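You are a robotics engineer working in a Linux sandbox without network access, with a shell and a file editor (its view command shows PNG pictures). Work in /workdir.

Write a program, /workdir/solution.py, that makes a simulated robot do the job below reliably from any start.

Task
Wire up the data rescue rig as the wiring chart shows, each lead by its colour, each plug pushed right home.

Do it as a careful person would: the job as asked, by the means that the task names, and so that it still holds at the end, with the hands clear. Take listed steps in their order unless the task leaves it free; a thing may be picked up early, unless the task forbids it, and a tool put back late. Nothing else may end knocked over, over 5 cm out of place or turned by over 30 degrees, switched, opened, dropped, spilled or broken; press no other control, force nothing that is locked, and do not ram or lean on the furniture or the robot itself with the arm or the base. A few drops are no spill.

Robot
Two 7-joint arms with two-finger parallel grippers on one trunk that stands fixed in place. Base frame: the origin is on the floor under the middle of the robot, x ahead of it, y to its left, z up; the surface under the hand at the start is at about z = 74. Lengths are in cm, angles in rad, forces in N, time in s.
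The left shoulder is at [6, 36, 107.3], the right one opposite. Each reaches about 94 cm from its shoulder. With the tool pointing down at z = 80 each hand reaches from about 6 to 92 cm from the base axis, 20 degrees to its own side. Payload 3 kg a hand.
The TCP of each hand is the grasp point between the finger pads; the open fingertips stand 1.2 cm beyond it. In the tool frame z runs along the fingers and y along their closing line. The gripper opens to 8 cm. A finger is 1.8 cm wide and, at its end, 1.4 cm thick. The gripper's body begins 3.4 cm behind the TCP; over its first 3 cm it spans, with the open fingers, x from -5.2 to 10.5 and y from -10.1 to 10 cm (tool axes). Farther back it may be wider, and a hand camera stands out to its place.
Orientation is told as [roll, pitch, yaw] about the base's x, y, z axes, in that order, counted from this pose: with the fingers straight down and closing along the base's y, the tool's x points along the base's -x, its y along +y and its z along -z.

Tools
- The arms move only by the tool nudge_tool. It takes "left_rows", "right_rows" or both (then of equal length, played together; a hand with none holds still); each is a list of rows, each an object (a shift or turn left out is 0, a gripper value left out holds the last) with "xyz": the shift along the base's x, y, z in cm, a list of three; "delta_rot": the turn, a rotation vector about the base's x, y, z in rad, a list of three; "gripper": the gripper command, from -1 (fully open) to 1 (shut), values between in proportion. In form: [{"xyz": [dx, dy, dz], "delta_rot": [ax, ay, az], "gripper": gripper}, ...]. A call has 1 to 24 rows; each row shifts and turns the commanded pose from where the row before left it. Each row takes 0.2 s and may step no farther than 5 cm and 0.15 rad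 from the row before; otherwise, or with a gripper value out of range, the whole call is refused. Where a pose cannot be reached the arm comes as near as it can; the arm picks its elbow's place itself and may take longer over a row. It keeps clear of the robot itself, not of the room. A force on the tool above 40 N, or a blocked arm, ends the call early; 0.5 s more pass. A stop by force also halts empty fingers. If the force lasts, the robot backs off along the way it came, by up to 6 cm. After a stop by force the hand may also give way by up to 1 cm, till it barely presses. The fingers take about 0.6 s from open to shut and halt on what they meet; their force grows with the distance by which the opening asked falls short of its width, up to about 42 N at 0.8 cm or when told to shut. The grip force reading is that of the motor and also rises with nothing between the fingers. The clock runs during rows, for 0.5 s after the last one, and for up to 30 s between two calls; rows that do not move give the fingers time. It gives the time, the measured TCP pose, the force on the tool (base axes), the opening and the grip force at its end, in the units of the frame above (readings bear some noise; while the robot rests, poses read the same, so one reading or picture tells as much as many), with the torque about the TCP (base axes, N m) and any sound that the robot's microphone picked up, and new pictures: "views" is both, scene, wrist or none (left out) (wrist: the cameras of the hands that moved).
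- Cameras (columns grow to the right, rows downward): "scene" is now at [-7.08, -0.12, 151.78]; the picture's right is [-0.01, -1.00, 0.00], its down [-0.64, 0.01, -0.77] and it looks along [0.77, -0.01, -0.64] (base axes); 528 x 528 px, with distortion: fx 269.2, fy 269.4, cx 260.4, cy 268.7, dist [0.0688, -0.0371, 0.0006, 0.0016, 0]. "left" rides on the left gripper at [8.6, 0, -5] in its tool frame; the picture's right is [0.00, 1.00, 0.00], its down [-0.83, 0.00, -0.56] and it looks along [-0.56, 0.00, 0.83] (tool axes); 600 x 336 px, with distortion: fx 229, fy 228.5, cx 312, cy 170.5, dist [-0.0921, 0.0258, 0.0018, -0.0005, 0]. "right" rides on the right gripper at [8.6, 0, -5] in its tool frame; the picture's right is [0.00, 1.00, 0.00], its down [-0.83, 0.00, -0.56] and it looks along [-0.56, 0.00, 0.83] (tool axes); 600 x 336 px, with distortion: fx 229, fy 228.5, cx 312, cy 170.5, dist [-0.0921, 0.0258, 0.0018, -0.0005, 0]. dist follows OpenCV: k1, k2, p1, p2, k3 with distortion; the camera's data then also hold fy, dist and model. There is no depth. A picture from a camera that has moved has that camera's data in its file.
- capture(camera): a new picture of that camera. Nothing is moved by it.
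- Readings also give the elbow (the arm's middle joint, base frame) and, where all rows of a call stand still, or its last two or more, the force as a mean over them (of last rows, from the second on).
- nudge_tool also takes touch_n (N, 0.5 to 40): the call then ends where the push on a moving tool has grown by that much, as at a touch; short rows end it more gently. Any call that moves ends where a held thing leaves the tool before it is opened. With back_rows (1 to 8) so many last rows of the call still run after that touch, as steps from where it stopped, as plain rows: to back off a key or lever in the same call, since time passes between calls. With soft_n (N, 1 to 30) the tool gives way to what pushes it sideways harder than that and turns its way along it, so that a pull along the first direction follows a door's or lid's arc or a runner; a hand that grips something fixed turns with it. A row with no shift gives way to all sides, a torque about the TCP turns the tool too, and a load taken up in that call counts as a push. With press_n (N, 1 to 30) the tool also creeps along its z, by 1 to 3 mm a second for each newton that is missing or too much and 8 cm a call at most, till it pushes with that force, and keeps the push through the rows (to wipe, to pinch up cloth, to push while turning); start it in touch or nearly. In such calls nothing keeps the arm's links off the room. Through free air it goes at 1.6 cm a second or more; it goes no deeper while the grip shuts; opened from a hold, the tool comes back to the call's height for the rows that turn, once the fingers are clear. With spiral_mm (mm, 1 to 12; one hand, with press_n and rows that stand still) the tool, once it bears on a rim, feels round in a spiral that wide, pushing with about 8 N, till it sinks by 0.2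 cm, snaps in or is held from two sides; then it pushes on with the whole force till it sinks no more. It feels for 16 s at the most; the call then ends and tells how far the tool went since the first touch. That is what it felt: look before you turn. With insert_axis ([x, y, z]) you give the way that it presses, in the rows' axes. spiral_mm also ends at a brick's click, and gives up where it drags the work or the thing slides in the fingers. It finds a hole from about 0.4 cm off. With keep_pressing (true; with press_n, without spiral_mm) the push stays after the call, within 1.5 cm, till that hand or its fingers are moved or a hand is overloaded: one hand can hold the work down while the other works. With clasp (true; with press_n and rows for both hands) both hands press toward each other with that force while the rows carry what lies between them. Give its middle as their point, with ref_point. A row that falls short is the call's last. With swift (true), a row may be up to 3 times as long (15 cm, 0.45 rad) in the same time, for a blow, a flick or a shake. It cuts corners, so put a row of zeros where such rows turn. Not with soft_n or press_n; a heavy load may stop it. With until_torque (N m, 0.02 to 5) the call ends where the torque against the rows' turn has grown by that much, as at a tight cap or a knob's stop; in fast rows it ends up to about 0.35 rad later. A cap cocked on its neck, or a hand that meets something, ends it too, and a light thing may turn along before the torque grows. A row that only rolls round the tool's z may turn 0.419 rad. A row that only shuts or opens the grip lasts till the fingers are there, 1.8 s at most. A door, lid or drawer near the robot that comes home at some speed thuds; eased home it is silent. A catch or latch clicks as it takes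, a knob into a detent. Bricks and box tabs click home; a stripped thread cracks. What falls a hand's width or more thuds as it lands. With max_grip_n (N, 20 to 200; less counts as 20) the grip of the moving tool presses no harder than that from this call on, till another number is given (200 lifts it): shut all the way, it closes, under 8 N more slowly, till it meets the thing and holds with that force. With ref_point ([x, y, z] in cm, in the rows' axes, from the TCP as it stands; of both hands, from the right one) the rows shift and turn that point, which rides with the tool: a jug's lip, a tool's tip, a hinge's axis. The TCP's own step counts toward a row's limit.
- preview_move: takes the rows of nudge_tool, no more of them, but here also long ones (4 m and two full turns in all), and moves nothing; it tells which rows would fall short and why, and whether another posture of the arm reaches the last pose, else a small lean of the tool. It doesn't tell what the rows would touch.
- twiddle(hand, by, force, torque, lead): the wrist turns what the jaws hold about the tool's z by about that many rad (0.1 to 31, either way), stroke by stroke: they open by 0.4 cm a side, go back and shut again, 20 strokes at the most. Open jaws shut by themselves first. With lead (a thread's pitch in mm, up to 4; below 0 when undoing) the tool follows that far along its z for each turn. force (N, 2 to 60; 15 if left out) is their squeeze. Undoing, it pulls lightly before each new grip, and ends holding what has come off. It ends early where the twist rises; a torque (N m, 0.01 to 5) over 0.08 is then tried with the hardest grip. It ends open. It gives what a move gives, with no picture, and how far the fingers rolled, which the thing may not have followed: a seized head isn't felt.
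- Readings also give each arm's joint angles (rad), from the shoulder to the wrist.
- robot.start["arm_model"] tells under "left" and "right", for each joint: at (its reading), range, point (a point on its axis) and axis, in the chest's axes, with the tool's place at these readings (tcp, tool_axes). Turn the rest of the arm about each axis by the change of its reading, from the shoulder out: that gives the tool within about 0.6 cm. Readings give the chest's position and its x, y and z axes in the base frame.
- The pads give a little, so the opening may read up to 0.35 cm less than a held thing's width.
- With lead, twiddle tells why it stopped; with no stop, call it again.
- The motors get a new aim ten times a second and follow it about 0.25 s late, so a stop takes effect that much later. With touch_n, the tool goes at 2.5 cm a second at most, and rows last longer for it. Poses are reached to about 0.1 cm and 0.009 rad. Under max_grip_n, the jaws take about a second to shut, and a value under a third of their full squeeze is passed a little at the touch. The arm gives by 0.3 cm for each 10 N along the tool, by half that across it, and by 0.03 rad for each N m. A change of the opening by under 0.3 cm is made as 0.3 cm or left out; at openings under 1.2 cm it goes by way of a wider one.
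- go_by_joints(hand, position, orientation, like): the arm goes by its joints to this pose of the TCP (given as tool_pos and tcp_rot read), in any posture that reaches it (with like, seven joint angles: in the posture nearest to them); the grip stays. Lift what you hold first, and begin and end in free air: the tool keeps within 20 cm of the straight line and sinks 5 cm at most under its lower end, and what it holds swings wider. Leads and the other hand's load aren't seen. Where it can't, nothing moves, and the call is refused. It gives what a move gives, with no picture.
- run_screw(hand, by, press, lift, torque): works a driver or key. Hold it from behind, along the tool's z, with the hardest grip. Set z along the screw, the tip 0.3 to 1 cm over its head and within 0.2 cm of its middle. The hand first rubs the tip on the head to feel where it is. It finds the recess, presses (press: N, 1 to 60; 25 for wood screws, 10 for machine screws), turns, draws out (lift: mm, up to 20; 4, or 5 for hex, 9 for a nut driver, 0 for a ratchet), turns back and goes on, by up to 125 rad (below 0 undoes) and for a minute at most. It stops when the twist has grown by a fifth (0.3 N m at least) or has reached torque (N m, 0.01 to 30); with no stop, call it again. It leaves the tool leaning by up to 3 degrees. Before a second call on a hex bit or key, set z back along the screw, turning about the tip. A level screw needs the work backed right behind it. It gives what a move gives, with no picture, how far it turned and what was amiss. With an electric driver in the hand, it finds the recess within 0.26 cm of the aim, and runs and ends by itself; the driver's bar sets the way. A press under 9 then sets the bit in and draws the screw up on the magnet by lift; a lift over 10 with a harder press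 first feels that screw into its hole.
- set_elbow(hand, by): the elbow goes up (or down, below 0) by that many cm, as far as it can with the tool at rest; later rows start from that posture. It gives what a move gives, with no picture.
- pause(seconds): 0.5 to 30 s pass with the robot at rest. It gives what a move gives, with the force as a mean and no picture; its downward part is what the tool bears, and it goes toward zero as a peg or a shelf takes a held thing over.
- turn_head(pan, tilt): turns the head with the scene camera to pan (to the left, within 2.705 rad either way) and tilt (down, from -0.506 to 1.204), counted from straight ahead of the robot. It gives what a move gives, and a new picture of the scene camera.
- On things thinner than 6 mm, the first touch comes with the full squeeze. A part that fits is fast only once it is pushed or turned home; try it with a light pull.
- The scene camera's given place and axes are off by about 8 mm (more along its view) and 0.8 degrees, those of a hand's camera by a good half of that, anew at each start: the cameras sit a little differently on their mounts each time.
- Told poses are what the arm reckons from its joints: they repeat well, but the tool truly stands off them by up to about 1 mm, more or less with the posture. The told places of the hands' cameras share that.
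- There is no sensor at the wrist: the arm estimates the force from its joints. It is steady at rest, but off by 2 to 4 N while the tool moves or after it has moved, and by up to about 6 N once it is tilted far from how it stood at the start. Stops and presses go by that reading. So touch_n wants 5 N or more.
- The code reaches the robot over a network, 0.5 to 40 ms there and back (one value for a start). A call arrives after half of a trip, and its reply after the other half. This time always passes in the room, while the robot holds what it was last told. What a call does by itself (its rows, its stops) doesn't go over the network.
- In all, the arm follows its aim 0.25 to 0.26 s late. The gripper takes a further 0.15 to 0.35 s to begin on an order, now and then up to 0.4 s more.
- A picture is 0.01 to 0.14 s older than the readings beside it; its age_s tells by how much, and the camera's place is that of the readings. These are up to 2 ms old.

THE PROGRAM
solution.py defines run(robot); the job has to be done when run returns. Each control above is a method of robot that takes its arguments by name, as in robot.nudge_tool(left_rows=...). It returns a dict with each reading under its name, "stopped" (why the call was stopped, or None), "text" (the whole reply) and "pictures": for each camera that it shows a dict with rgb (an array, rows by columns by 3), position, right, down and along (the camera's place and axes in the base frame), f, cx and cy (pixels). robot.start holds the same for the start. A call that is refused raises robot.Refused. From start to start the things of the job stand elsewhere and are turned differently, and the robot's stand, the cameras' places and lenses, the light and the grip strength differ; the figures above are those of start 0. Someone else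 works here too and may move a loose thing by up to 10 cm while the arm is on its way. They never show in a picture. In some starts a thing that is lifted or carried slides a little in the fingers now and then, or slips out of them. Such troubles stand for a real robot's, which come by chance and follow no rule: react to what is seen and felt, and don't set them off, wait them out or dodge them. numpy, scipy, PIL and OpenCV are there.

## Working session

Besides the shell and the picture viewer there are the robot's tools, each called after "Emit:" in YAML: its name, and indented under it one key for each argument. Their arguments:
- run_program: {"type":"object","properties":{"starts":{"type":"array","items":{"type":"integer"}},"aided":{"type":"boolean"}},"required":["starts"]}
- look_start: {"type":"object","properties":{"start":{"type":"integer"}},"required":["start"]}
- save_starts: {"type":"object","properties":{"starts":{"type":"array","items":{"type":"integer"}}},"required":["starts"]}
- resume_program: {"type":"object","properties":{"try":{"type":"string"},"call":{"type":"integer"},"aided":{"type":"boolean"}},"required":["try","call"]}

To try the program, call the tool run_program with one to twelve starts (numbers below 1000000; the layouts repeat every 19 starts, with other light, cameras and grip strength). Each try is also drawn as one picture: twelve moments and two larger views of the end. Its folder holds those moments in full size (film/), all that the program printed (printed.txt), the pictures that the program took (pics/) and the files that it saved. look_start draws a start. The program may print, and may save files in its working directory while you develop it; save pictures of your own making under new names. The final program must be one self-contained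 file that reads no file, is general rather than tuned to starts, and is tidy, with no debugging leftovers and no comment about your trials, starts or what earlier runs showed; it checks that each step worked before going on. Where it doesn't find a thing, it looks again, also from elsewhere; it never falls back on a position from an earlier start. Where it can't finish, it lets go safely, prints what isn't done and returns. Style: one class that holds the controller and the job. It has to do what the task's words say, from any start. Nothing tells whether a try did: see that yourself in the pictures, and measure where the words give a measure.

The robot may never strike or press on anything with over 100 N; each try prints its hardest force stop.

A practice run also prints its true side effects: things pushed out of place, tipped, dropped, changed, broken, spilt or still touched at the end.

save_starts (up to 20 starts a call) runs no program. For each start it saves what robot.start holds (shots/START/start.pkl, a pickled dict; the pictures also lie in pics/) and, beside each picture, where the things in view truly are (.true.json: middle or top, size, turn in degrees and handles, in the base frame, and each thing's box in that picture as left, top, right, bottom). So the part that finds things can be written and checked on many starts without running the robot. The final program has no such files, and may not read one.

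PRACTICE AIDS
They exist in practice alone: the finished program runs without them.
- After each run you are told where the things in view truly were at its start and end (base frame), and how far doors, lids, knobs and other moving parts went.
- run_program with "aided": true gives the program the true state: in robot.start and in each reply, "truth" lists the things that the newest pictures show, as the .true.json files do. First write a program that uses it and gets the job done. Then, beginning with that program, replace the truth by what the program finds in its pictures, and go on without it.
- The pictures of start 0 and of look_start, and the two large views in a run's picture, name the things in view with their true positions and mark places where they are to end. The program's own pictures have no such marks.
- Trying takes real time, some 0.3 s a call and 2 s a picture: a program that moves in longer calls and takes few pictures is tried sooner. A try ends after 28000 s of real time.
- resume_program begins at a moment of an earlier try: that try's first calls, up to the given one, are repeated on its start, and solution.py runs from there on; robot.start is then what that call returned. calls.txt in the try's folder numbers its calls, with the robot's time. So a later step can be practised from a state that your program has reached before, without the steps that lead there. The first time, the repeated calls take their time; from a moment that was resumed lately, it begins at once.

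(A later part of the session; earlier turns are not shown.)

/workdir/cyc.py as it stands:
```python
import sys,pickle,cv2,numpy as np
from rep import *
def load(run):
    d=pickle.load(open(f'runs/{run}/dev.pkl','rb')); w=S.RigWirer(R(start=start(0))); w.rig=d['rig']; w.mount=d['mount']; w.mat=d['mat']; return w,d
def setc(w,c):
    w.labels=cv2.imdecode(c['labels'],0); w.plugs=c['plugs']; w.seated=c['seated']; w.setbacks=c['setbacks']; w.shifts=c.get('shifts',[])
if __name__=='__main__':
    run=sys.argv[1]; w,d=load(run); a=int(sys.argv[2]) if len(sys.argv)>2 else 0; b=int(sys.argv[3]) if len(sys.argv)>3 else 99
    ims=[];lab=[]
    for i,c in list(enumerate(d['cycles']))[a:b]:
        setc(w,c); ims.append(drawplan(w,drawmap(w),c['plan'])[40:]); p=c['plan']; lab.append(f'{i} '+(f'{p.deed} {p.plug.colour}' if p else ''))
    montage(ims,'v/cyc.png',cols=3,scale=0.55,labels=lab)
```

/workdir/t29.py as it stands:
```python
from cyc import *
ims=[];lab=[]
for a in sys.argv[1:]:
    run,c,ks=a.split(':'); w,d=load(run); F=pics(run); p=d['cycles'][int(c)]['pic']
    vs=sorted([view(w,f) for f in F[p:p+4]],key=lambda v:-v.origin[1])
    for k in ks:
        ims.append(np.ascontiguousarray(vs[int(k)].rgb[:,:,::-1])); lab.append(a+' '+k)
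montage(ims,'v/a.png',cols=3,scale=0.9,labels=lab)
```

Emit:
run_program:
  starts: [96,99,112,104,95,97,108,115,118,131,98,100]

```text
start 96: the program ran to its end; ended at 1984 s after 1181 calls; force stops 0; side effects: none; picture: runs/035_start96/film.png
truly, at the start (base frame, cm): red lead middle [58.9, 4.9, 74.3]; red plug middle [59.6, 26.3, 74.6], turned -11.0 degrees; red plug middle [59.7, -16.6, 74.6], turned 171.0 degrees; yellow lead middle [53.4, 10.0, 74.3]; yellow plug middle [56.4, 35.3, 74.6], turned -7.0 degrees; yellow plug middle [50.5, -15.4, 74.6], turned 173.0 degrees; blue lead middle [65.4, 5.6, 74.2]; blue plug middle [65.4, 27.6, 74.5], turned 0.0 degrees; blue plug middle [65.4, -16.4, 74.5], turned 180.0 degrees; green lead middle [55.2, -7.1, 74.4]; green plug middle [61.4, 13.2, 74.7], turned -38.0 degrees; green plug middle [54.8, -29.0, 74.6], turned 172.0 degrees; lithium cell middle [66.7, -54.7, 75.3], turned 90.0 degrees; lithium cell middle [61.5, -54.7, 75.3], turned -90.0 degrees; lithium cell middle [71.9, -54.7, 75.3], turned -90.0 degrees; cleaning pen middle [64.9, 49.7, 80.3], turned -90.0 degrees
truly, at the end (base frame, cm): red lead middle [56.3, 20.9, 75.4]; red plug middle [67.2, 30.3, 77.2], turned -90.0 degrees; red plug middle [67.2, 12.7, 77.2], turned -90.0 degrees; yellow lead middle [56.1, 9.0, 75.4]; yellow plug middle [67.2, 22.7, 77.2], turned -90.0 degrees; yellow plug middle [67.2, -2.8, 77.2], turned -90.0 degrees; blue lead middle [54.3, 6.7, 75.4]; blue plug middle [67.2, 6.3, 77.2], turned -91.0 degrees; blue plug middle [53.0, -9.0, 74.9], turned 117.0 degrees; green lead middle [56.4, -20.2, 75.5]; green plug middle [67.4, -17.2, 77.2], turned -90.0 degrees; green plug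 middle [67.4, -26.1, 77.2], turned -90.0 degrees; soft brush middle [55.0, 56.3, 79.9], turned -90.0 degrees; screen cleaner middle [58.3, 49.7, 79.6], turned -90.0 degrees; swab tube middle [61.6, 56.3, 79.7], turned -90.0 degrees; cleaning pen middle [64.9, 49.7, 80.3], turned -90.0 degrees
Trying again: the blue plug was not squarely in the fingers
Trying again: the blue plug was not squarely in the fingers
Trying again: the blue plug was not squarely in the fingers
Trying again: the blue plug was not squarely in the fingers
Trying again: the blue plug was not squarely in the fingers
Trying again: the blue plug was not squarely in the fingers
Trying again: the blue plug was not squarely in the fingers
Trying again: the blue plug was not squarely in the fingers
Trying again: the blue plug was not squarely in the fingers
Trying again: the blue plug was not squarely in the fingers
Trying again: the blue plug was not squarely in the fingers
Trying again: the blue plug was not squarely in the fingers
Trying again: the blue plug was not squarely in the fingers
Trying again: the blue plug was not squarely in the fingers
Trying again: the blue plug was not squarely in the fingers
Trying again: the blue plug was not squarely in the fingers
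Trying again: the blue plug was not squarely in the fingers
Trying again: the left hand fell short
Trying again: the blue plug was not squarely in the fingers
Trying again: the blue plug was not squarely in the fingers
Trying again: the blue plug was not squarely in the fingers
Trying again: the blue plug was not squarely in the fingers
Trying again: the blue plug was not squarely in the fingers
Trying again: the blue plug was not squarely in the fingers
Not done: blue into cloner SOURCE
 0:g-g. 1:r-g 2:g-g. 3:g-y. 4:g-y. 5:c-r 6:d-r. 7:c-r 8:g-r. 9:r-b 10:r-b 11:d-b. 12:g-bL1.01! 13:g-bL1.01! 14:r-b 15:g-bL1.01! 16:g-bL1.01! 17:g-bL1.01! 18:c-b 19:g-bL1.01! 20:c-b 21:g-bL1.01! 22:g-bL1.01! 23:c-b 24:c-b 25:c-b 26:c-b 27:c-b 28:c-b 29:c-b 30:g-bL1.01! 31:g-bL1.01! 32:c-b 33:c-b 34:c-b 35:g-bL1.01! 36:g-bL1.01! 37:g-bL1.01! 38:c-b 39:g-bL1.01! 40:g-bL1.01! 41:c-b 42:g-bL1.01! 43:g-bL1.01! 44:c-b! 45:g-bL1.01! 46:g-bL1.01! 47:g-bL1.01! 48:g-bL1.01! 49:g-bL1.01! 50:g-bL1.01! 51:c-b 52:c-b 53:c-b 54:c-b 55:c-b 56:c-b 57:c-b 58:c-b 59:c-b 60:B-b 61:c-b 62:B-b 63:c-b 64:B-b 65:c-b 66:B-b 67:c-b 68:B-b

start 99: the program ran to its end; ended at 798 s after 499 calls; force stops 0; side effects: none; picture: runs/035_start99/film.png
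truly, at the start (base frame, cm): red lead middle [49.8, 4.1, 74.4]; red plug middle [55.5, 25.3, 74.6], turned -15.0 degrees; red plug middle [43.4, -16.8, 74.6], turned 163.0 degrees; yellow lead middle [50.3, 7.0, 74.3]; yellow plug middle [49.4, 32.5, 74.6], turned 2.0 degrees; yellow plug middle [51.4, -18.5, 74.6], turned -178.0 degrees; blue lead middle [60.8, -10.3, 74.2]; blue plug middle [60.6, 11.7, 74.5], turned 1.0 degrees; blue plug middle [61.1, -32.3, 74.5], turned -179.0 degrees; green lead middle [54.1, -7.0, 74.3]; green plug middle [55.2, 15.2, 74.6], turned -3.0 degrees; green plug middle [53.1, -29.2, 74.6], turned 177.0 degrees; screen cleaner middle [53.3, 54.7, 79.6], turned -90.0 degrees; cleaning pen middle [59.9, 54.7, 80.3], turned -90.0 degrees; soft brush middle [50.0, 61.3, 79.9], turned -90.0 degrees; swab tube middle [56.6, 61.3, 79.7], turned -90.0 degrees
truly, at the end (base frame, cm): red lead middle [54.6, 23.1, 75.5]; red plug middle [62.2, 35.3, 77.3], turned 90.0 degrees; red plug middle [62.2, 17.7, 77.2], turned -90.0 degrees; yellow lead middle [51.0, 12.3, 75.2]; yellow plug middle [62.2, 27.7, 77.2], turned -90.0 degrees; yellow plug middle [62.2, 2.2, 77.2], turned -90.0 degrees; blue lead middle [51.3, 4.0, 75.6]; blue plug middle [62.2, 11.3, 77.2], turned -90.0 degrees; blue plug middle [62.2, -2.6, 77.2], turned -90.0 degrees; green lead middle [52.2, -20.2, 75.7]; green plug middle [62.4, -12.2, 77.2], turned -90.0 degrees; green plug middle [62.4, -21.1, 77.2], turned -90.0 degrees; soft brush middle [50.0, 61.3, 79.9], turned -90.0 degrees; screen cleaner middle [53.3, 54.7, 79.6], turned -90.0 degrees; swab tube middle [56.6, 61.3, 79.7], turned -90.0 degrees; cleaning pen middle [59.9, 54.7, 80.3], turned -90.0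 degrees
All eight plugs are home.
 0:g-r. 1:d-y. 2:c-r 3:g-y. 4:c-r 5:c-r 6:B-b 7:g-b. 8:r-g 9:d-g. 10:g-g. 11:r-b 12:c-r 13:B-b 14:g-r. 15:c-b 16:g-b. p0.01 p0.01 p0.04 p-0.06 p0.07 p0.08 p0.01 p-0.01

start 112: the program ran to its end; ended at 640 s after 410 calls; force stops 0; side effects: none; picture: runs/035_start112/film.png
truly, at the start (base frame, cm): red lead middle [46.0, 13.0, 74.3]; red plug middle [46.4, 35.0, 74.6], turned -1.0 degrees; red plug middle [45.6, -9.0, 74.6], turned 179.0 degrees; yellow lead middle [55.7, 15.3, 74.3]; yellow plug middle [61.2, 40.2, 74.6], turned -12.0 degrees; yellow plug middle [50.3, -9.7, 74.6], turned 168.0 degrees; blue lead middle [49.9, -2.0, 74.2]; blue plug middle [54.3, 19.6, 74.5], turned -11.0 degrees; blue plug middle [45.6, -23.5, 74.5], turned 169.0 degrees; green lead middle [60.8, -5.6, 74.3]; green plug middle [61.1, 16.6, 74.6], turned -1.0 degrees; green plug middle [60.4, -27.8, 74.6], turned 179.0 degrees; cleaning pen middle [59.9, 49.7, 80.3], turned -90.0 degrees; screen cleaner middle [53.3, 49.7, 79.6], turned -90.0 degrees; swab tube middle [56.6, 56.3, 79.7], turned -90.0 degrees; soft brush middle [50.0, 56.3, 79.9], turned -90.0 degrees
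truly, at the end (base frame, cm): red lead middle [51.2, 22.1, 75.5]; red plug middle [62.2, 30.3, 77.2], turned -90.0 degrees; red plug middle [62.2, 12.7, 77.2], turned -90.0 degrees; yellow lead middle [53.9, 13.1, 75.6]; yellow plug middle [62.2, 22.7, 77.2], turned -90.0 degrees; yellow plug middle [62.2, -2.8, 77.2], turned 73.0 degrees; blue lead middle [51.0, -1.4, 75.5]; blue plug middle [62.2, 6.3, 77.2], turned -90.0 degrees; blue plug middle [62.2, -7.6, 77.2], turned -90.0 degrees; green lead middle [51.3, -24.1, 75.5]; green plug middle [62.4, -17.2, 77.2], turned -90.0 degrees; green plug middle [62.4, -26.1, 77.2], turned -90.0 degrees; soft brush middle [50.0, 56.3, 79.9], turned -90.0 degrees; screen cleaner middle [53.3, 49.7, 79.6], turned -90.0 degrees; swab tube middle [56.6, 56.3, 79.7], turned -90.0 degrees; cleaning pen middle [59.9, 49.7, 80.3], turned -90.0 degrees
All eight plugs are home.
 0:g-y. 1:g-r. 2:g-r. 3:g-y. 4:d-b. 5:c-b 6:g-b. 7:r-g 8:d-g. 9:c-g 10:g-g. p0.01 p0.04 p-0.02 p0.03 p0.01 p0.07 p0.02 p-0.04

start 104: the program ran to its end; ended at 683 s after 438 calls; force stops 0; side effects: none; picture: runs/035_start104/film.png
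truly, at the start (base frame, cm): red lead middle [50.9, 6.2, 74.5]; red plug middle [57.8, 27.1, 74.6], turned -15.0 degrees; red plug middle [46.3, -15.1, 74.6], turned 180.0 degrees; yellow lead middle [45.3, -1.9, 74.3]; yellow plug middle [46.5, 23.6, 74.6], turned -3.0 degrees; yellow plug middle [44.1, -27.4, 74.6], turned 177.0 degrees; blue lead middle [47.2, -14.4, 74.3]; blue plug middle [37.6, 2.7, 72.3], turned 66.0 degrees; blue plug middle [47.0, -35.5, 74.5], turned 167.0 degrees; green lead middle [58.8, -16.5, 74.3]; green plug middle [60.6, 5.7, 74.6], turned -5.0 degrees; green plug middle [57.0, -38.6, 74.6], turned 175.0 degrees
truly, at the end (base frame, cm): red lead middle [51.2, 11.2, 75.5]; red plug middle [62.2, 20.3, 77.1], turned -90.0 degrees; red plug middle [62.2, 2.7, 77.2], turned -90.0 degrees; yellow lead middle [50.3, 0.1, 75.5]; yellow plug middle [62.2, 12.7, 77.2], turned -90.0 degrees; yellow plug middle [62.2, -12.8, 77.2], turned -90.0 degrees; blue lead middle [51.2, -11.6, 75.5]; blue plug middle [62.2, -3.6, 77.2], turned -90.0 degrees; blue plug middle [62.2, -17.6, 77.2], turned -90.0 degrees; green lead middle [51.4, -34.2, 75.5]; green plug middle [62.4, -27.2, 77.2], turned -90.0 degrees; green plug middle [62.4, -36.1, 77.2], turned -90.0 degrees; soft brush middle [50.0, 46.3, 79.9], turned -90.0 degrees; swab tube middle [56.6, 46.3, 79.7], turned -90.0 degrees; screen cleaner middle [53.3, 39.7, 79.6], turned -90.0 degrees; lithium cell middle [56.5, -64.7, 75.3], turned -90.0 degrees
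All eight plugs are home.
 0:c-b 1:g-r. 2:g-y. 3:g-y. 4:g-b. 5:c-b 6:g-b. 7:c-r 8:g-r. 9:r-g 10:d-g. 11:c-g 12:g-g. p-0.04 p0.04 p0.06 p0.04 p0.02 p0.06 p0.10 p0.03

start 95: the program ran to its end; ended at 663 s after 437 calls; force stops 0; side effects: none; picture: runs/035_start95/film.png
truly, at the start (base frame, cm): red lead middle [58.4, 14.6, 74.3]; red plug middle [57.6, 36.6, 74.6], turned 2.0 degrees; red plug middle [59.1, -7.4, 74.6], turned -178.0 degrees; yellow lead middle [47.4, 7.7, 74.3]; yellow plug middle [46.6, 33.2, 74.6], turned 2.0 degrees; yellow plug middle [48.3, -17.8, 74.6], turned -178.0 degrees; blue lead middle [53.2, -3.2, 74.2]; blue plug middle [53.5, 18.8, 74.5], turned -1.0 degrees; blue plug middle [53.0, -25.2, 74.5], turned 179.0 degrees; green lead middle [55.4, -16.5, 74.3]; green plug middle [55.1, 5.7, 74.6], turned 1.0 degrees; green plug middle [55.8, -38.7, 74.6], turned -179.0 degrees; cleaning pen middle [59.9, 49.7, 80.3], turned -90.0 degrees; screen cleaner middle [53.3, 49.7, 79.6], turned -90.0 degrees; swab tube middle [56.6, 56.3, 79.7], turned -90.0 degrees; soft brush middle [50.0, 56.3, 79.9], turned -90.0 degrees
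truly, at the end (base frame, cm): red lead middle [51.7, 23.7, 75.8]; red plug middle [62.2, 30.3, 77.2], turned -90.0 degrees; red plug middle [62.2, 12.7, 77.2], turned 90.0 degrees; yellow lead middle [50.2, 10.0, 75.5]; yellow plug middle [62.2, 22.7, 77.2], turned -90.0 degrees; yellow plug middle [62.2, -2.8, 77.2], turned -90.0 degrees; blue lead middle [51.4, 1.0, 75.6]; blue plug middle [62.2, 6.3, 77.2], turned -90.0 degrees; blue plug middle [62.2, -7.6, 77.2], turned -90.0 degrees; green lead middle [50.9, -22.8, 75.5]; green plug middle [62.4, -17.2, 77.2], turned -90.0 degrees; green plug middle [62.4, -26.1, 77.2], turned -90.0 degrees; soft brush middle [50.0, 56.3, 79.9], turned -90.0 degrees; screen cleaner middle [53.3, 49.7, 79.6], turned -90.0 degrees; swab tube middle [56.6, 56.3, 79.7], turned -90.0 degrees; cleaning pen middle [59.9, 49.7, 80.3], turned -90.0 degrees
All eight plugs are home.
 0:g-y. 1:g-y. 2:d-g. 3:c-g 4:g-g. 5:c-b 6:d-b. 7:c-b 8:g-b. 9:r-r 10:d-r. 11:c-r 12:g-r. p-0.02 p-0.07 p0.06 p0.08 p-0.01 p-0.00 p0.02 p-0.05

start 97: the program ran to its end; ended at 669 s after 446 calls; force stops 0; side effects: none; picture: runs/035_start97/film.png
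truly, at the start (base frame, cm): red lead middle [49.1, 25.5, 74.3]; red plug middle [52.3, 47.3, 74.6], turned -9.0 degrees; red plug middle [45.8, 3.7, 74.6], turned 171.0 degrees; yellow lead middle [51.0, 7.3, 74.3]; yellow plug middle [52.7, 32.8, 74.6], turned -4.0 degrees; yellow plug middle [49.5, -18.2, 74.6], turned 176.0 degrees; blue lead middle [58.0, 8.0, 74.2]; blue plug middle [57.7, 30.0, 74.5], turned 1.0 degrees; blue plug middle [58.4, -14.0, 74.5], turned -179.0 degrees; green lead middle [55.0, -4.8, 74.3]; green plug middle [56.3, 17.4, 74.6], turned -3.0 degrees; green plug middle [53.8, -26.9, 74.6], turned 177.0 degrees; cleaning pen middle [59.9, 59.7, 80.3], turned -90.0 degrees; screen cleaner middle [53.3, 59.7, 79.6], turned -90.0 degrees; soft brush middle [50.0, 66.3, 79.9], turned -90.0 degrees; swab tube middle [56.6, 66.3, 79.7], turned -90.0 degrees
truly, at the end (base frame, cm): red lead middle [51.2, 31.6, 75.5]; red plug middle [62.2, 40.3, 77.2], turned -90.0 degrees; red plug middle [62.2, 22.7, 77.2], turned -90.0 degrees; yellow lead middle [50.3, 19.3, 75.2]; yellow plug middle [62.2, 32.7, 77.2], turned -90.0 degrees; yellow plug middle [62.2, 7.2, 77.2], turned -90.0 degrees; blue lead middle [52.2, 6.5, 75.7]; blue plug middle [62.2, 16.3, 77.2], turned -90.0 degrees; blue plug middle [62.2, 2.4, 77.2], turned -90.0 degrees; green lead middle [51.0, -13.2, 75.5]; green plug middle [62.4, -7.2, 77.2], turned -90.0 degrees; green plug middle [62.4, -16.1, 77.2], turned -90.0 degrees; soft brush middle [50.0, 66.3, 79.9], turned -90.0 degrees; screen cleaner middle [53.3, 59.7, 79.6], turned -90.0 degrees; swab tube middle [56.6, 66.3, 79.7], turned -90.0 degrees; cleaning pen middle [59.9, 59.7, 80.3], turned -90.0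 degrees
Trying again: the blue plug was not squarely in the fingers
All eight plugs are home.
 0:g-r. 1:g-y. 2:g-y. 3:c-r 4:g-r. 5:r-b 6:d-b. 7:d-g. 8:B-g 9:g-g. 10:r-b 11:g-bL1.00! 12:g-b. p0.06 p0.01 p0.02 p0.04 p-0.05 p0.02 p-0.00 p0.03

start 108: the program ran to its end; ended at 720 s after 466 calls; force stops 0; side effects: none; picture: runs/035_start108/film.png
truly, at the start (base frame, cm): red lead middle [56.2, -1.9, 74.3]; red plug middle [61.2, 19.6, 74.6], turned -12.0 degrees; red plug middle [51.7, -23.4, 74.6], turned 168.0 degrees; yellow lead middle [65.3, 2.9, 74.3]; yellow plug middle [66.3, 28.4, 74.6], turned -2.0 degrees; yellow plug middle [64.5, -22.6, 74.6], turned 178.0 degrees; blue lead middle [55.8, -24.3, 74.2]; blue plug middle [57.5, -2.4, 74.5], turned -6.0 degrees; blue plug middle [54.6, -46.2, 74.5], turned 177.0 degrees; green lead middle [61.6, -13.3, 74.3]; green plug middle [61.0, 8.9, 74.6], turned 2.0 degrees; green plug middle [62.2, -35.5, 74.6], turned -178.0 degrees; cleaning pen middle [64.9, 39.7, 80.3], turned -90.0 degrees; screen cleaner middle [58.3, 39.7, 79.6], turned -90.0 degrees; soft brush middle [55.0, 46.3, 79.9], turned -90.0 degrees
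truly, at the end (base frame, cm): red lead middle [56.2, 11.8, 75.5]; red plug middle [67.2, 20.3, 77.2], turned -90.0 degrees; red plug middle [67.2, 2.7, 77.2], turned -90.0 degrees; yellow lead middle [56.5, -2.8, 75.3]; yellow plug middle [67.2, 12.7, 77.2], turned -90.0 degrees; yellow plug middle [67.2, -12.8, 77.2], turned -90.0 degrees; blue lead middle [56.1, -11.5, 75.6]; blue plug middle [67.2, -3.7, 77.2], turned -90.0 degrees; blue plug middle [67.2, -17.6, 77.2], turned -90.0 degrees; green lead middle [55.8, -32.6, 75.5]; green plug middle [67.4, -27.2, 77.2], turned -90.0 degrees; green plug middle [67.4, -36.1, 77.2], turned -90.0 degrees; soft brush middle [55.0, 46.3, 79.9], turned -90.0 degrees; swab tube middle [61.6, 46.3, 79.7], turned -90.0 degrees; screen cleaner middle [58.3, 39.7, 79.6], turned -90.0 degrees; lithium cell middle [61.5, -64.7, 75.3], turned -90.0 degrees
Trying again: the right hand did not get down to its place
Trying again: the right hand did not get down to its place
Trying again: the right hand did not get down to its place
All eight plugs are home.
 0:r-g 1:g-g. 2:r-r 3:g-r. 4:r-g 5:c-g! 6:c-g! 7:g-r. 8:c-g! 9:g-b. 10:r-y 11:d-y. 12:g-b. 13:r-y 14:g-y. 15:g-g. p0.05 p-0.05 p0.02 p0.06 p0.00 p0.05 p-0.02 p-0.03

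start 115: the program ran to its end; ended at 720 s after 464 calls; force stops 0; side effects: none; picture: runs/035_start115/film.png
truly, at the start (base frame, cm): red lead middle [58.9, 4.9, 74.3]; red plug middle [59.6, 26.4, 74.6], turned -11.0 degrees; red plug middle [59.7, -16.6, 74.6], turned 171.0 degrees; yellow lead middle [53.4, 10.0, 74.3]; yellow plug middle [56.4, 35.3, 74.6], turned -7.0 degrees; yellow plug middle [50.5, -15.4, 74.6], turned 173.0 degrees; blue lead middle [65.4, 5.6, 74.2]; blue plug middle [65.4, 27.6, 74.5], turned 0.0 degrees; blue plug middle [65.4, -16.4, 74.5], turned 180.0 degrees; green lead middle [55.2, -7.1, 74.4]; green plug middle [61.4, 13.2, 74.7], turned -38.0 degrees; green plug middle [54.8, -29.0, 74.6], turned 172.0 degrees; cleaning pen middle [64.9, 49.7, 80.3], turned -90.0 degrees; screen cleaner middle [58.3, 49.7, 79.6], turned -90.0 degrees; swab tube middle [61.6, 56.3, 79.7], turned -90.0 degrees; soft brush middle [55.0, 56.3, 79.9], turned -90.0 degrees
truly, at the end (base frame, cm): red lead middle [56.8, 19.2, 75.4]; red plug middle [67.2, 30.3, 77.2], turned -90.0 degrees; red plug middle [67.2, 12.7, 77.2], turned -90.0 degrees; yellow lead middle [56.5, 6.5, 75.3]; yellow plug middle [67.2, 22.7, 77.2], turned -90.0 degrees; yellow plug middle [67.2, -2.8, 77.2], turned -90.0 degrees; blue lead middle [58.2, 4.5, 76.0]; blue plug middle [67.2, 6.3, 77.2], turned -90.0 degrees; blue plug middle [67.2, -7.6, 77.3], turned -90.0 degrees; green lead middle [57.0, -18.8, 75.5]; green plug middle [67.4, -17.2, 77.2], turned -90.0 degrees; green plug middle [67.4, -26.1, 77.2], turned -90.0 degrees; soft brush middle [55.0, 56.3, 79.9], turned -90.0 degrees; screen cleaner middle [58.3, 49.7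, 79.6], turned -90.0 degrees; swab tube middle [61.6, 56.3, 79.7], turned -90.0 degrees; cleaning pen middle [64.9, 49.7, 80.3], turned -90.0 degrees
Trying again: the blue plug was not squarely in the fingers
All eight plugs are home.
 0:g-g. 1:r-g 2:g-g. 3:g-y. 4:g-y. 5:c-r 6:d-r. 7:c-r 8:g-r. 9:r-b 10:r-b 11:d-b. 12:g-bL1.03! 13:c-b 14:g-b. p0.08 p0.03 p-0.02 p0.04 p0.06 p0.00 p0.08 p0.06

start 118: the program ran to its end; ended at 699 s after 444 calls; force stops 0; side effects: none; picture: runs/035_start118/film.png
truly, at the start (base frame, cm): red lead middle [49.8, 4.1, 74.4]; red plug middle [55.5, 25.3, 74.6], turned -15.0 degrees; red plug middle [43.4, -16.8, 74.6], turned 163.0 degrees; yellow lead middle [50.3, 7.0, 74.3]; yellow plug middle [49.4, 32.5, 74.6], turned 2.0 degrees; yellow plug middle [51.4, -18.5, 74.6], turned -178.0 degrees; blue lead middle [60.8, -10.3, 74.2]; blue plug middle [60.6, 11.7, 74.5], turned 1.0 degrees; blue plug middle [61.1, -32.3, 74.5], turned -179.0 degrees; green lead middle [54.1, -7.0, 74.3]; green plug middle [55.2, 15.2, 74.6], turned -3.0 degrees; green plug middle [53.1, -29.2, 74.6], turned 177.0 degrees; cleaning pen middle [59.9, 54.7, 80.3], turned -90.0 degrees; screen cleaner middle [53.3, 54.7, 79.6], turned -90.0 degrees; wiring chart middle [88.1, 12.6, 87.3], turned -88.0 degrees; swab tube middle [56.6, 61.3, 79.7], turned -90.0 degrees
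truly, at the end (base frame, cm): red lead middle [54.5, 22.2, 75.8]; red plug middle [62.2, 35.3, 77.2], turned 85.0 degrees; red plug middle [62.2, 17.7, 77.2], turned -90.0 degrees; yellow lead middle [50.4, 14.6, 75.3]; yellow plug middle [62.2, 27.7, 77.2], turned -90.0 degrees; yellow plug middle [62.2, 2.2, 77.2], turned -90.0 degrees; blue lead middle [51.6, 2.1, 75.6]; blue plug middle [62.2, 11.3, 77.2], turned -90.0 degrees; blue plug middle [62.2, -2.6, 77.2], turned -90.0 degrees; green lead middle [51.9, -20.3, 75.8]; green plug middle [62.4, -12.2, 77.2], turned -90.0 degrees; green plug middle [62.4, -21.1, 77.2], turned -90.0 degrees; soft brush middle [50.0, 61.3, 79.9], turned -90.0 degrees; screen cleaner middle [53.3, 54.7, 79.6], turned -90.0 degrees; swab tube middle [56.6, 61.3, 79.7], turned -90.0 degrees; cleaning pen middle [59.9, 54.7, 80.3], turned -90.0 degrees
Trying again: the green plug was not squarely in the fingers
All eight plugs are home.
 0:g-r. 1:d-y. 2:c-r 3:g-y. 4:g-r. 5:B-b 6:g-b. 7:c-g 8:d-g. 9:g-gL1.28! 10:g-g. 11:c-b 12:g-b. p0.03 p0.01 p0.05 p0.02 p-0.03 p0.02 p-0.01 p0.01

start 131: the program ran to its end; ended at 611 s after 404 calls; force stops 0; side effects: none; picture: runs/035_start131/film.png
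truly, at the start (base frame, cm): red lead middle [46.0, 13.0, 74.3]; red plug middle [46.4, 35.0, 74.6], turned -1.0 degrees; red plug middle [45.6, -9.0, 74.6], turned 179.0 degrees; yellow lead middle [55.7, 15.2, 74.3]; yellow plug middle [61.2, 40.2, 74.6], turned -12.0 degrees; yellow plug middle [50.3, -9.7, 74.6], turned 168.0 degrees; blue lead middle [49.9, -2.0, 74.2]; blue plug middle [54.3, 19.6, 74.5], turned -11.0 degrees; blue plug middle [45.6, -23.6, 74.5], turned 168.0 degrees; green lead middle [60.8, -5.7, 74.3]; green plug middle [61.1, 16.5, 74.6], turned -1.0 degrees; green plug middle [60.4, -27.9, 74.6], turned 179.0 degrees; lithium cell middle [56.5, -54.7, 75.3], turned -90.0 degrees; lithium cell middle [61.7, -54.7, 75.3], turned 90.0 degrees; cleaning pen middle [59.9, 49.7, 80.3], turned -90.0 degrees; screen cleaner middle [53.3, 49.7, 79.6], turned -90.0 degrees
truly, at the end (base frame, cm): red lead middle [51.2, 22.1, 75.5]; red plug middle [62.2, 30.3, 77.2], turned -90.0 degrees; red plug middle [62.2, 12.7, 77.2], turned -90.0 degrees; yellow lead middle [54.7, 13.8, 75.6]; yellow plug middle [62.2, 22.7, 77.2], turned -90.0 degrees; yellow plug middle [62.2, -2.8, 77.2], turned 108.0 degrees; blue lead middle [51.0, -1.2, 75.6]; blue plug middle [62.2, 6.3, 77.2], turned -90.0 degrees; blue plug middle [62.2, -7.6, 77.2], turned -90.0 degrees; green lead middle [51.4, -24.2, 75.5]; green plug middle [62.4, -17.2, 77.2], turned -90.0 degrees; green plug middle [62.4, -26.1, 77.2], turned -90.0 degrees; soft brush middle [50.0, 56.3, 79.9], turned -90.0 degrees; screen cleaner middle [53.3, 49.7, 79.6], turned -90.0 degrees; swab tube middle [56.6, 56.3, 79.7], turned -90.0 degrees; cleaning pen middle [59.9, 49.7, 80.3],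 turned -90.0 degrees
All eight plugs are home.
 0:g-y. 1:g-r. 2:g-r. 3:g-y. 4:d-b. 5:g-bx. 6:r-g 7:d-g. 8:c-g 9:g-g. p0.08 p0.07 p-0.06 p0.01 p0.04 p0.00 p-0.03 p0.05

start 98: the program ran to its end; ended at 688 s after 443 calls; force stops 0; side effects: none; picture: runs/035_start98/film.png
truly, at the start (base frame, cm): red lead middle [57.0, 14.0, 74.7]; red plug middle [56.9, 35.4, 74.6], turned -7.0 degrees; red plug middle [51.2, -5.5, 74.8], turned 140.0 degrees; yellow lead middle [46.4, -6.5, 74.3]; yellow plug middle [47.1, 19.0, 74.6], turned -2.0 degrees; yellow plug middle [45.7, -32.0, 74.6], turned 178.0 degrees; blue lead middle [50.9, 4.2, 74.2]; blue plug middle [52.5, 25.1, 74.5], turned -27.0 degrees; blue plug middle [52.8, -17.6, 74.5], turned 177.0 degrees; green lead middle [58.4, -4.0, 74.3]; green plug middle [58.3, 18.2, 74.6], turned 0.0 degrees; green plug middle [58.5, -26.2, 74.6], turned -180.0 degrees; cleaning pen middle [59.9, 49.7, 80.3], turned -90.0 degrees; screen cleaner middle [53.3, 49.7, 79.6], turned -90.0 degrees
truly, at the end (base frame, cm): red lead middle [51.5, 23.2, 75.4]; red plug middle [62.2, 30.3, 77.2], turned -90.0 degrees; red plug middle [62.2, 12.7, 77.2], turned -90.0 degrees; yellow lead middle [50.7, 8.9, 75.3]; yellow plug middle [62.2, 22.7, 77.2], turned -90.0 degrees; yellow plug middle [62.2, -2.8, 77.2], turned -90.0 degrees; blue lead middle [52.0, 2.1, 75.6]; blue plug middle [62.2, 6.3, 77.2], turned -90.0 degrees; blue plug middle [62.2, -7.6, 77.2], turned -90.0 degrees; green lead middle [51.2, -23.7, 75.6]; green plug middle [62.4, -17.2, 77.2], turned -90.0 degrees; green plug middle [62.4, -26.1, 77.2], turned -90.0 degrees; soft brush middle [50.0, 56.3, 79.9], turned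 -90.0 degrees; screen cleaner middle [53.3, 49.7, 79.6], turned -90.0 degrees; swab tube middle [56.6, 56.3, 79.7], turned -90.0 degrees; cleaning pen middle [59.9, 49.7, 80.3], turned -90.0 degrees
All eight plugs are home.
 0:d-b. 1:g-y. 2:g-y. 3:r-g 4:d-g. 5:c-g 6:g-g. 7:g-b. 8:r-r 9:d-r. 10:c-r 11:c-r 12:g-r. p0.01 p0.05 p0.03 p0.06 p-0.10 p0.02 p-0.01 p-0.02

start 100: the program ran to its end; ended at 622 s after 412 calls; force stops 0; side effects: none; picture: runs/035_start100/film.png
truly, at the start (base frame, cm): red lead middle [45.3, 10.4, 74.3]; red plug middle [47.3, 32.4, 74.6], turned -5.0 degrees; red plug middle [43.2, -11.5, 74.6], turned 175.0 degrees; yellow lead middle [59.1, 8.7, 74.3]; yellow plug middle [58.3, 34.2, 74.6], turned 2.0 degrees; yellow plug middle [59.9, -16.8, 74.6], turned -178.0 degrees; blue lead middle [56.6, -6.6, 74.2]; blue plug middle [53.1, 15.1, 74.5], turned 9.0 degrees; blue plug middle [60.3, -28.3, 74.5], turned -171.0 degrees; green lead middle [54.0, -17.7, 74.3]; green plug middle [57.3, 4.2, 74.7], turned -9.0 degrees; green plug middle [50.8, -39.7, 74.6], turned 172.0 degrees; cleaning pen middle [59.9, 44.7, 80.3], turned -90.0 degrees; lithium cell middle [56.5, -59.7, 75.3], turned -90.0 degrees; lithium cell middle [61.7, -59.7, 75.3], turned 90.0 degrees; lithium cell middle [66.9, -59.7, 75.3], turned -90.0 degrees
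truly, at the end (base frame, cm): red lead middle [51.2, 16.6, 75.6]; red plug middle [62.2, 25.3, 77.2], turned -90.0 degrees; red plug middle [62.2, 7.7, 77.2], turned -90.0 degrees; yellow lead middle [50.5, 6.5, 75.3]; yellow plug middle [62.2, 17.7, 77.2], turned -90.0 degrees; yellow plug middle [62.2, -7.8, 77.2], turned -90.0 degrees; blue lead middle [51.0, -5.3, 75.6]; blue plug middle [62.2, 1.3, 77.2], turned -90.0 degrees; blue plug middle [62.2, -12.5, 77.2], turned -90.0 degrees; green lead middle [50.8, -27.7, 75.5]; green plug middle [62.4, -22.1, 77.2], turned -90.0 degrees; green plug middle [62.4, -31.1, 77.2], turned -90.0 degrees; soft brush middle [50.0, 51.3, 79.9], turned -90.0 degrees; swab tube middle [56.6, 51.3, 79.7], turned -90.0 degrees; screen cleaner middle [53.3, 44.7, 79.6], turned -90.0 degrees; lithium cell middle [56.5, -59.7, 75.3], turned -90.0 degrees
All eight plugs are home.
 0:g-g. 1:r-g 2:g-g. 3:d-b. 4:g-y. 5:g-r. 6:g-r. 7:r-y 8:g-y. 9:c-b 10:g-b. p0.06 p0.00 p-0.03 p0.02 p0.00 p0.03 p0.04 p-0.03
```

```bash
cd /workdir; python3 cyc.py 035_start96 9 21; python3 t29.py 035_start96:12:12 035_start96:13:2
```

```text
(no output)
```

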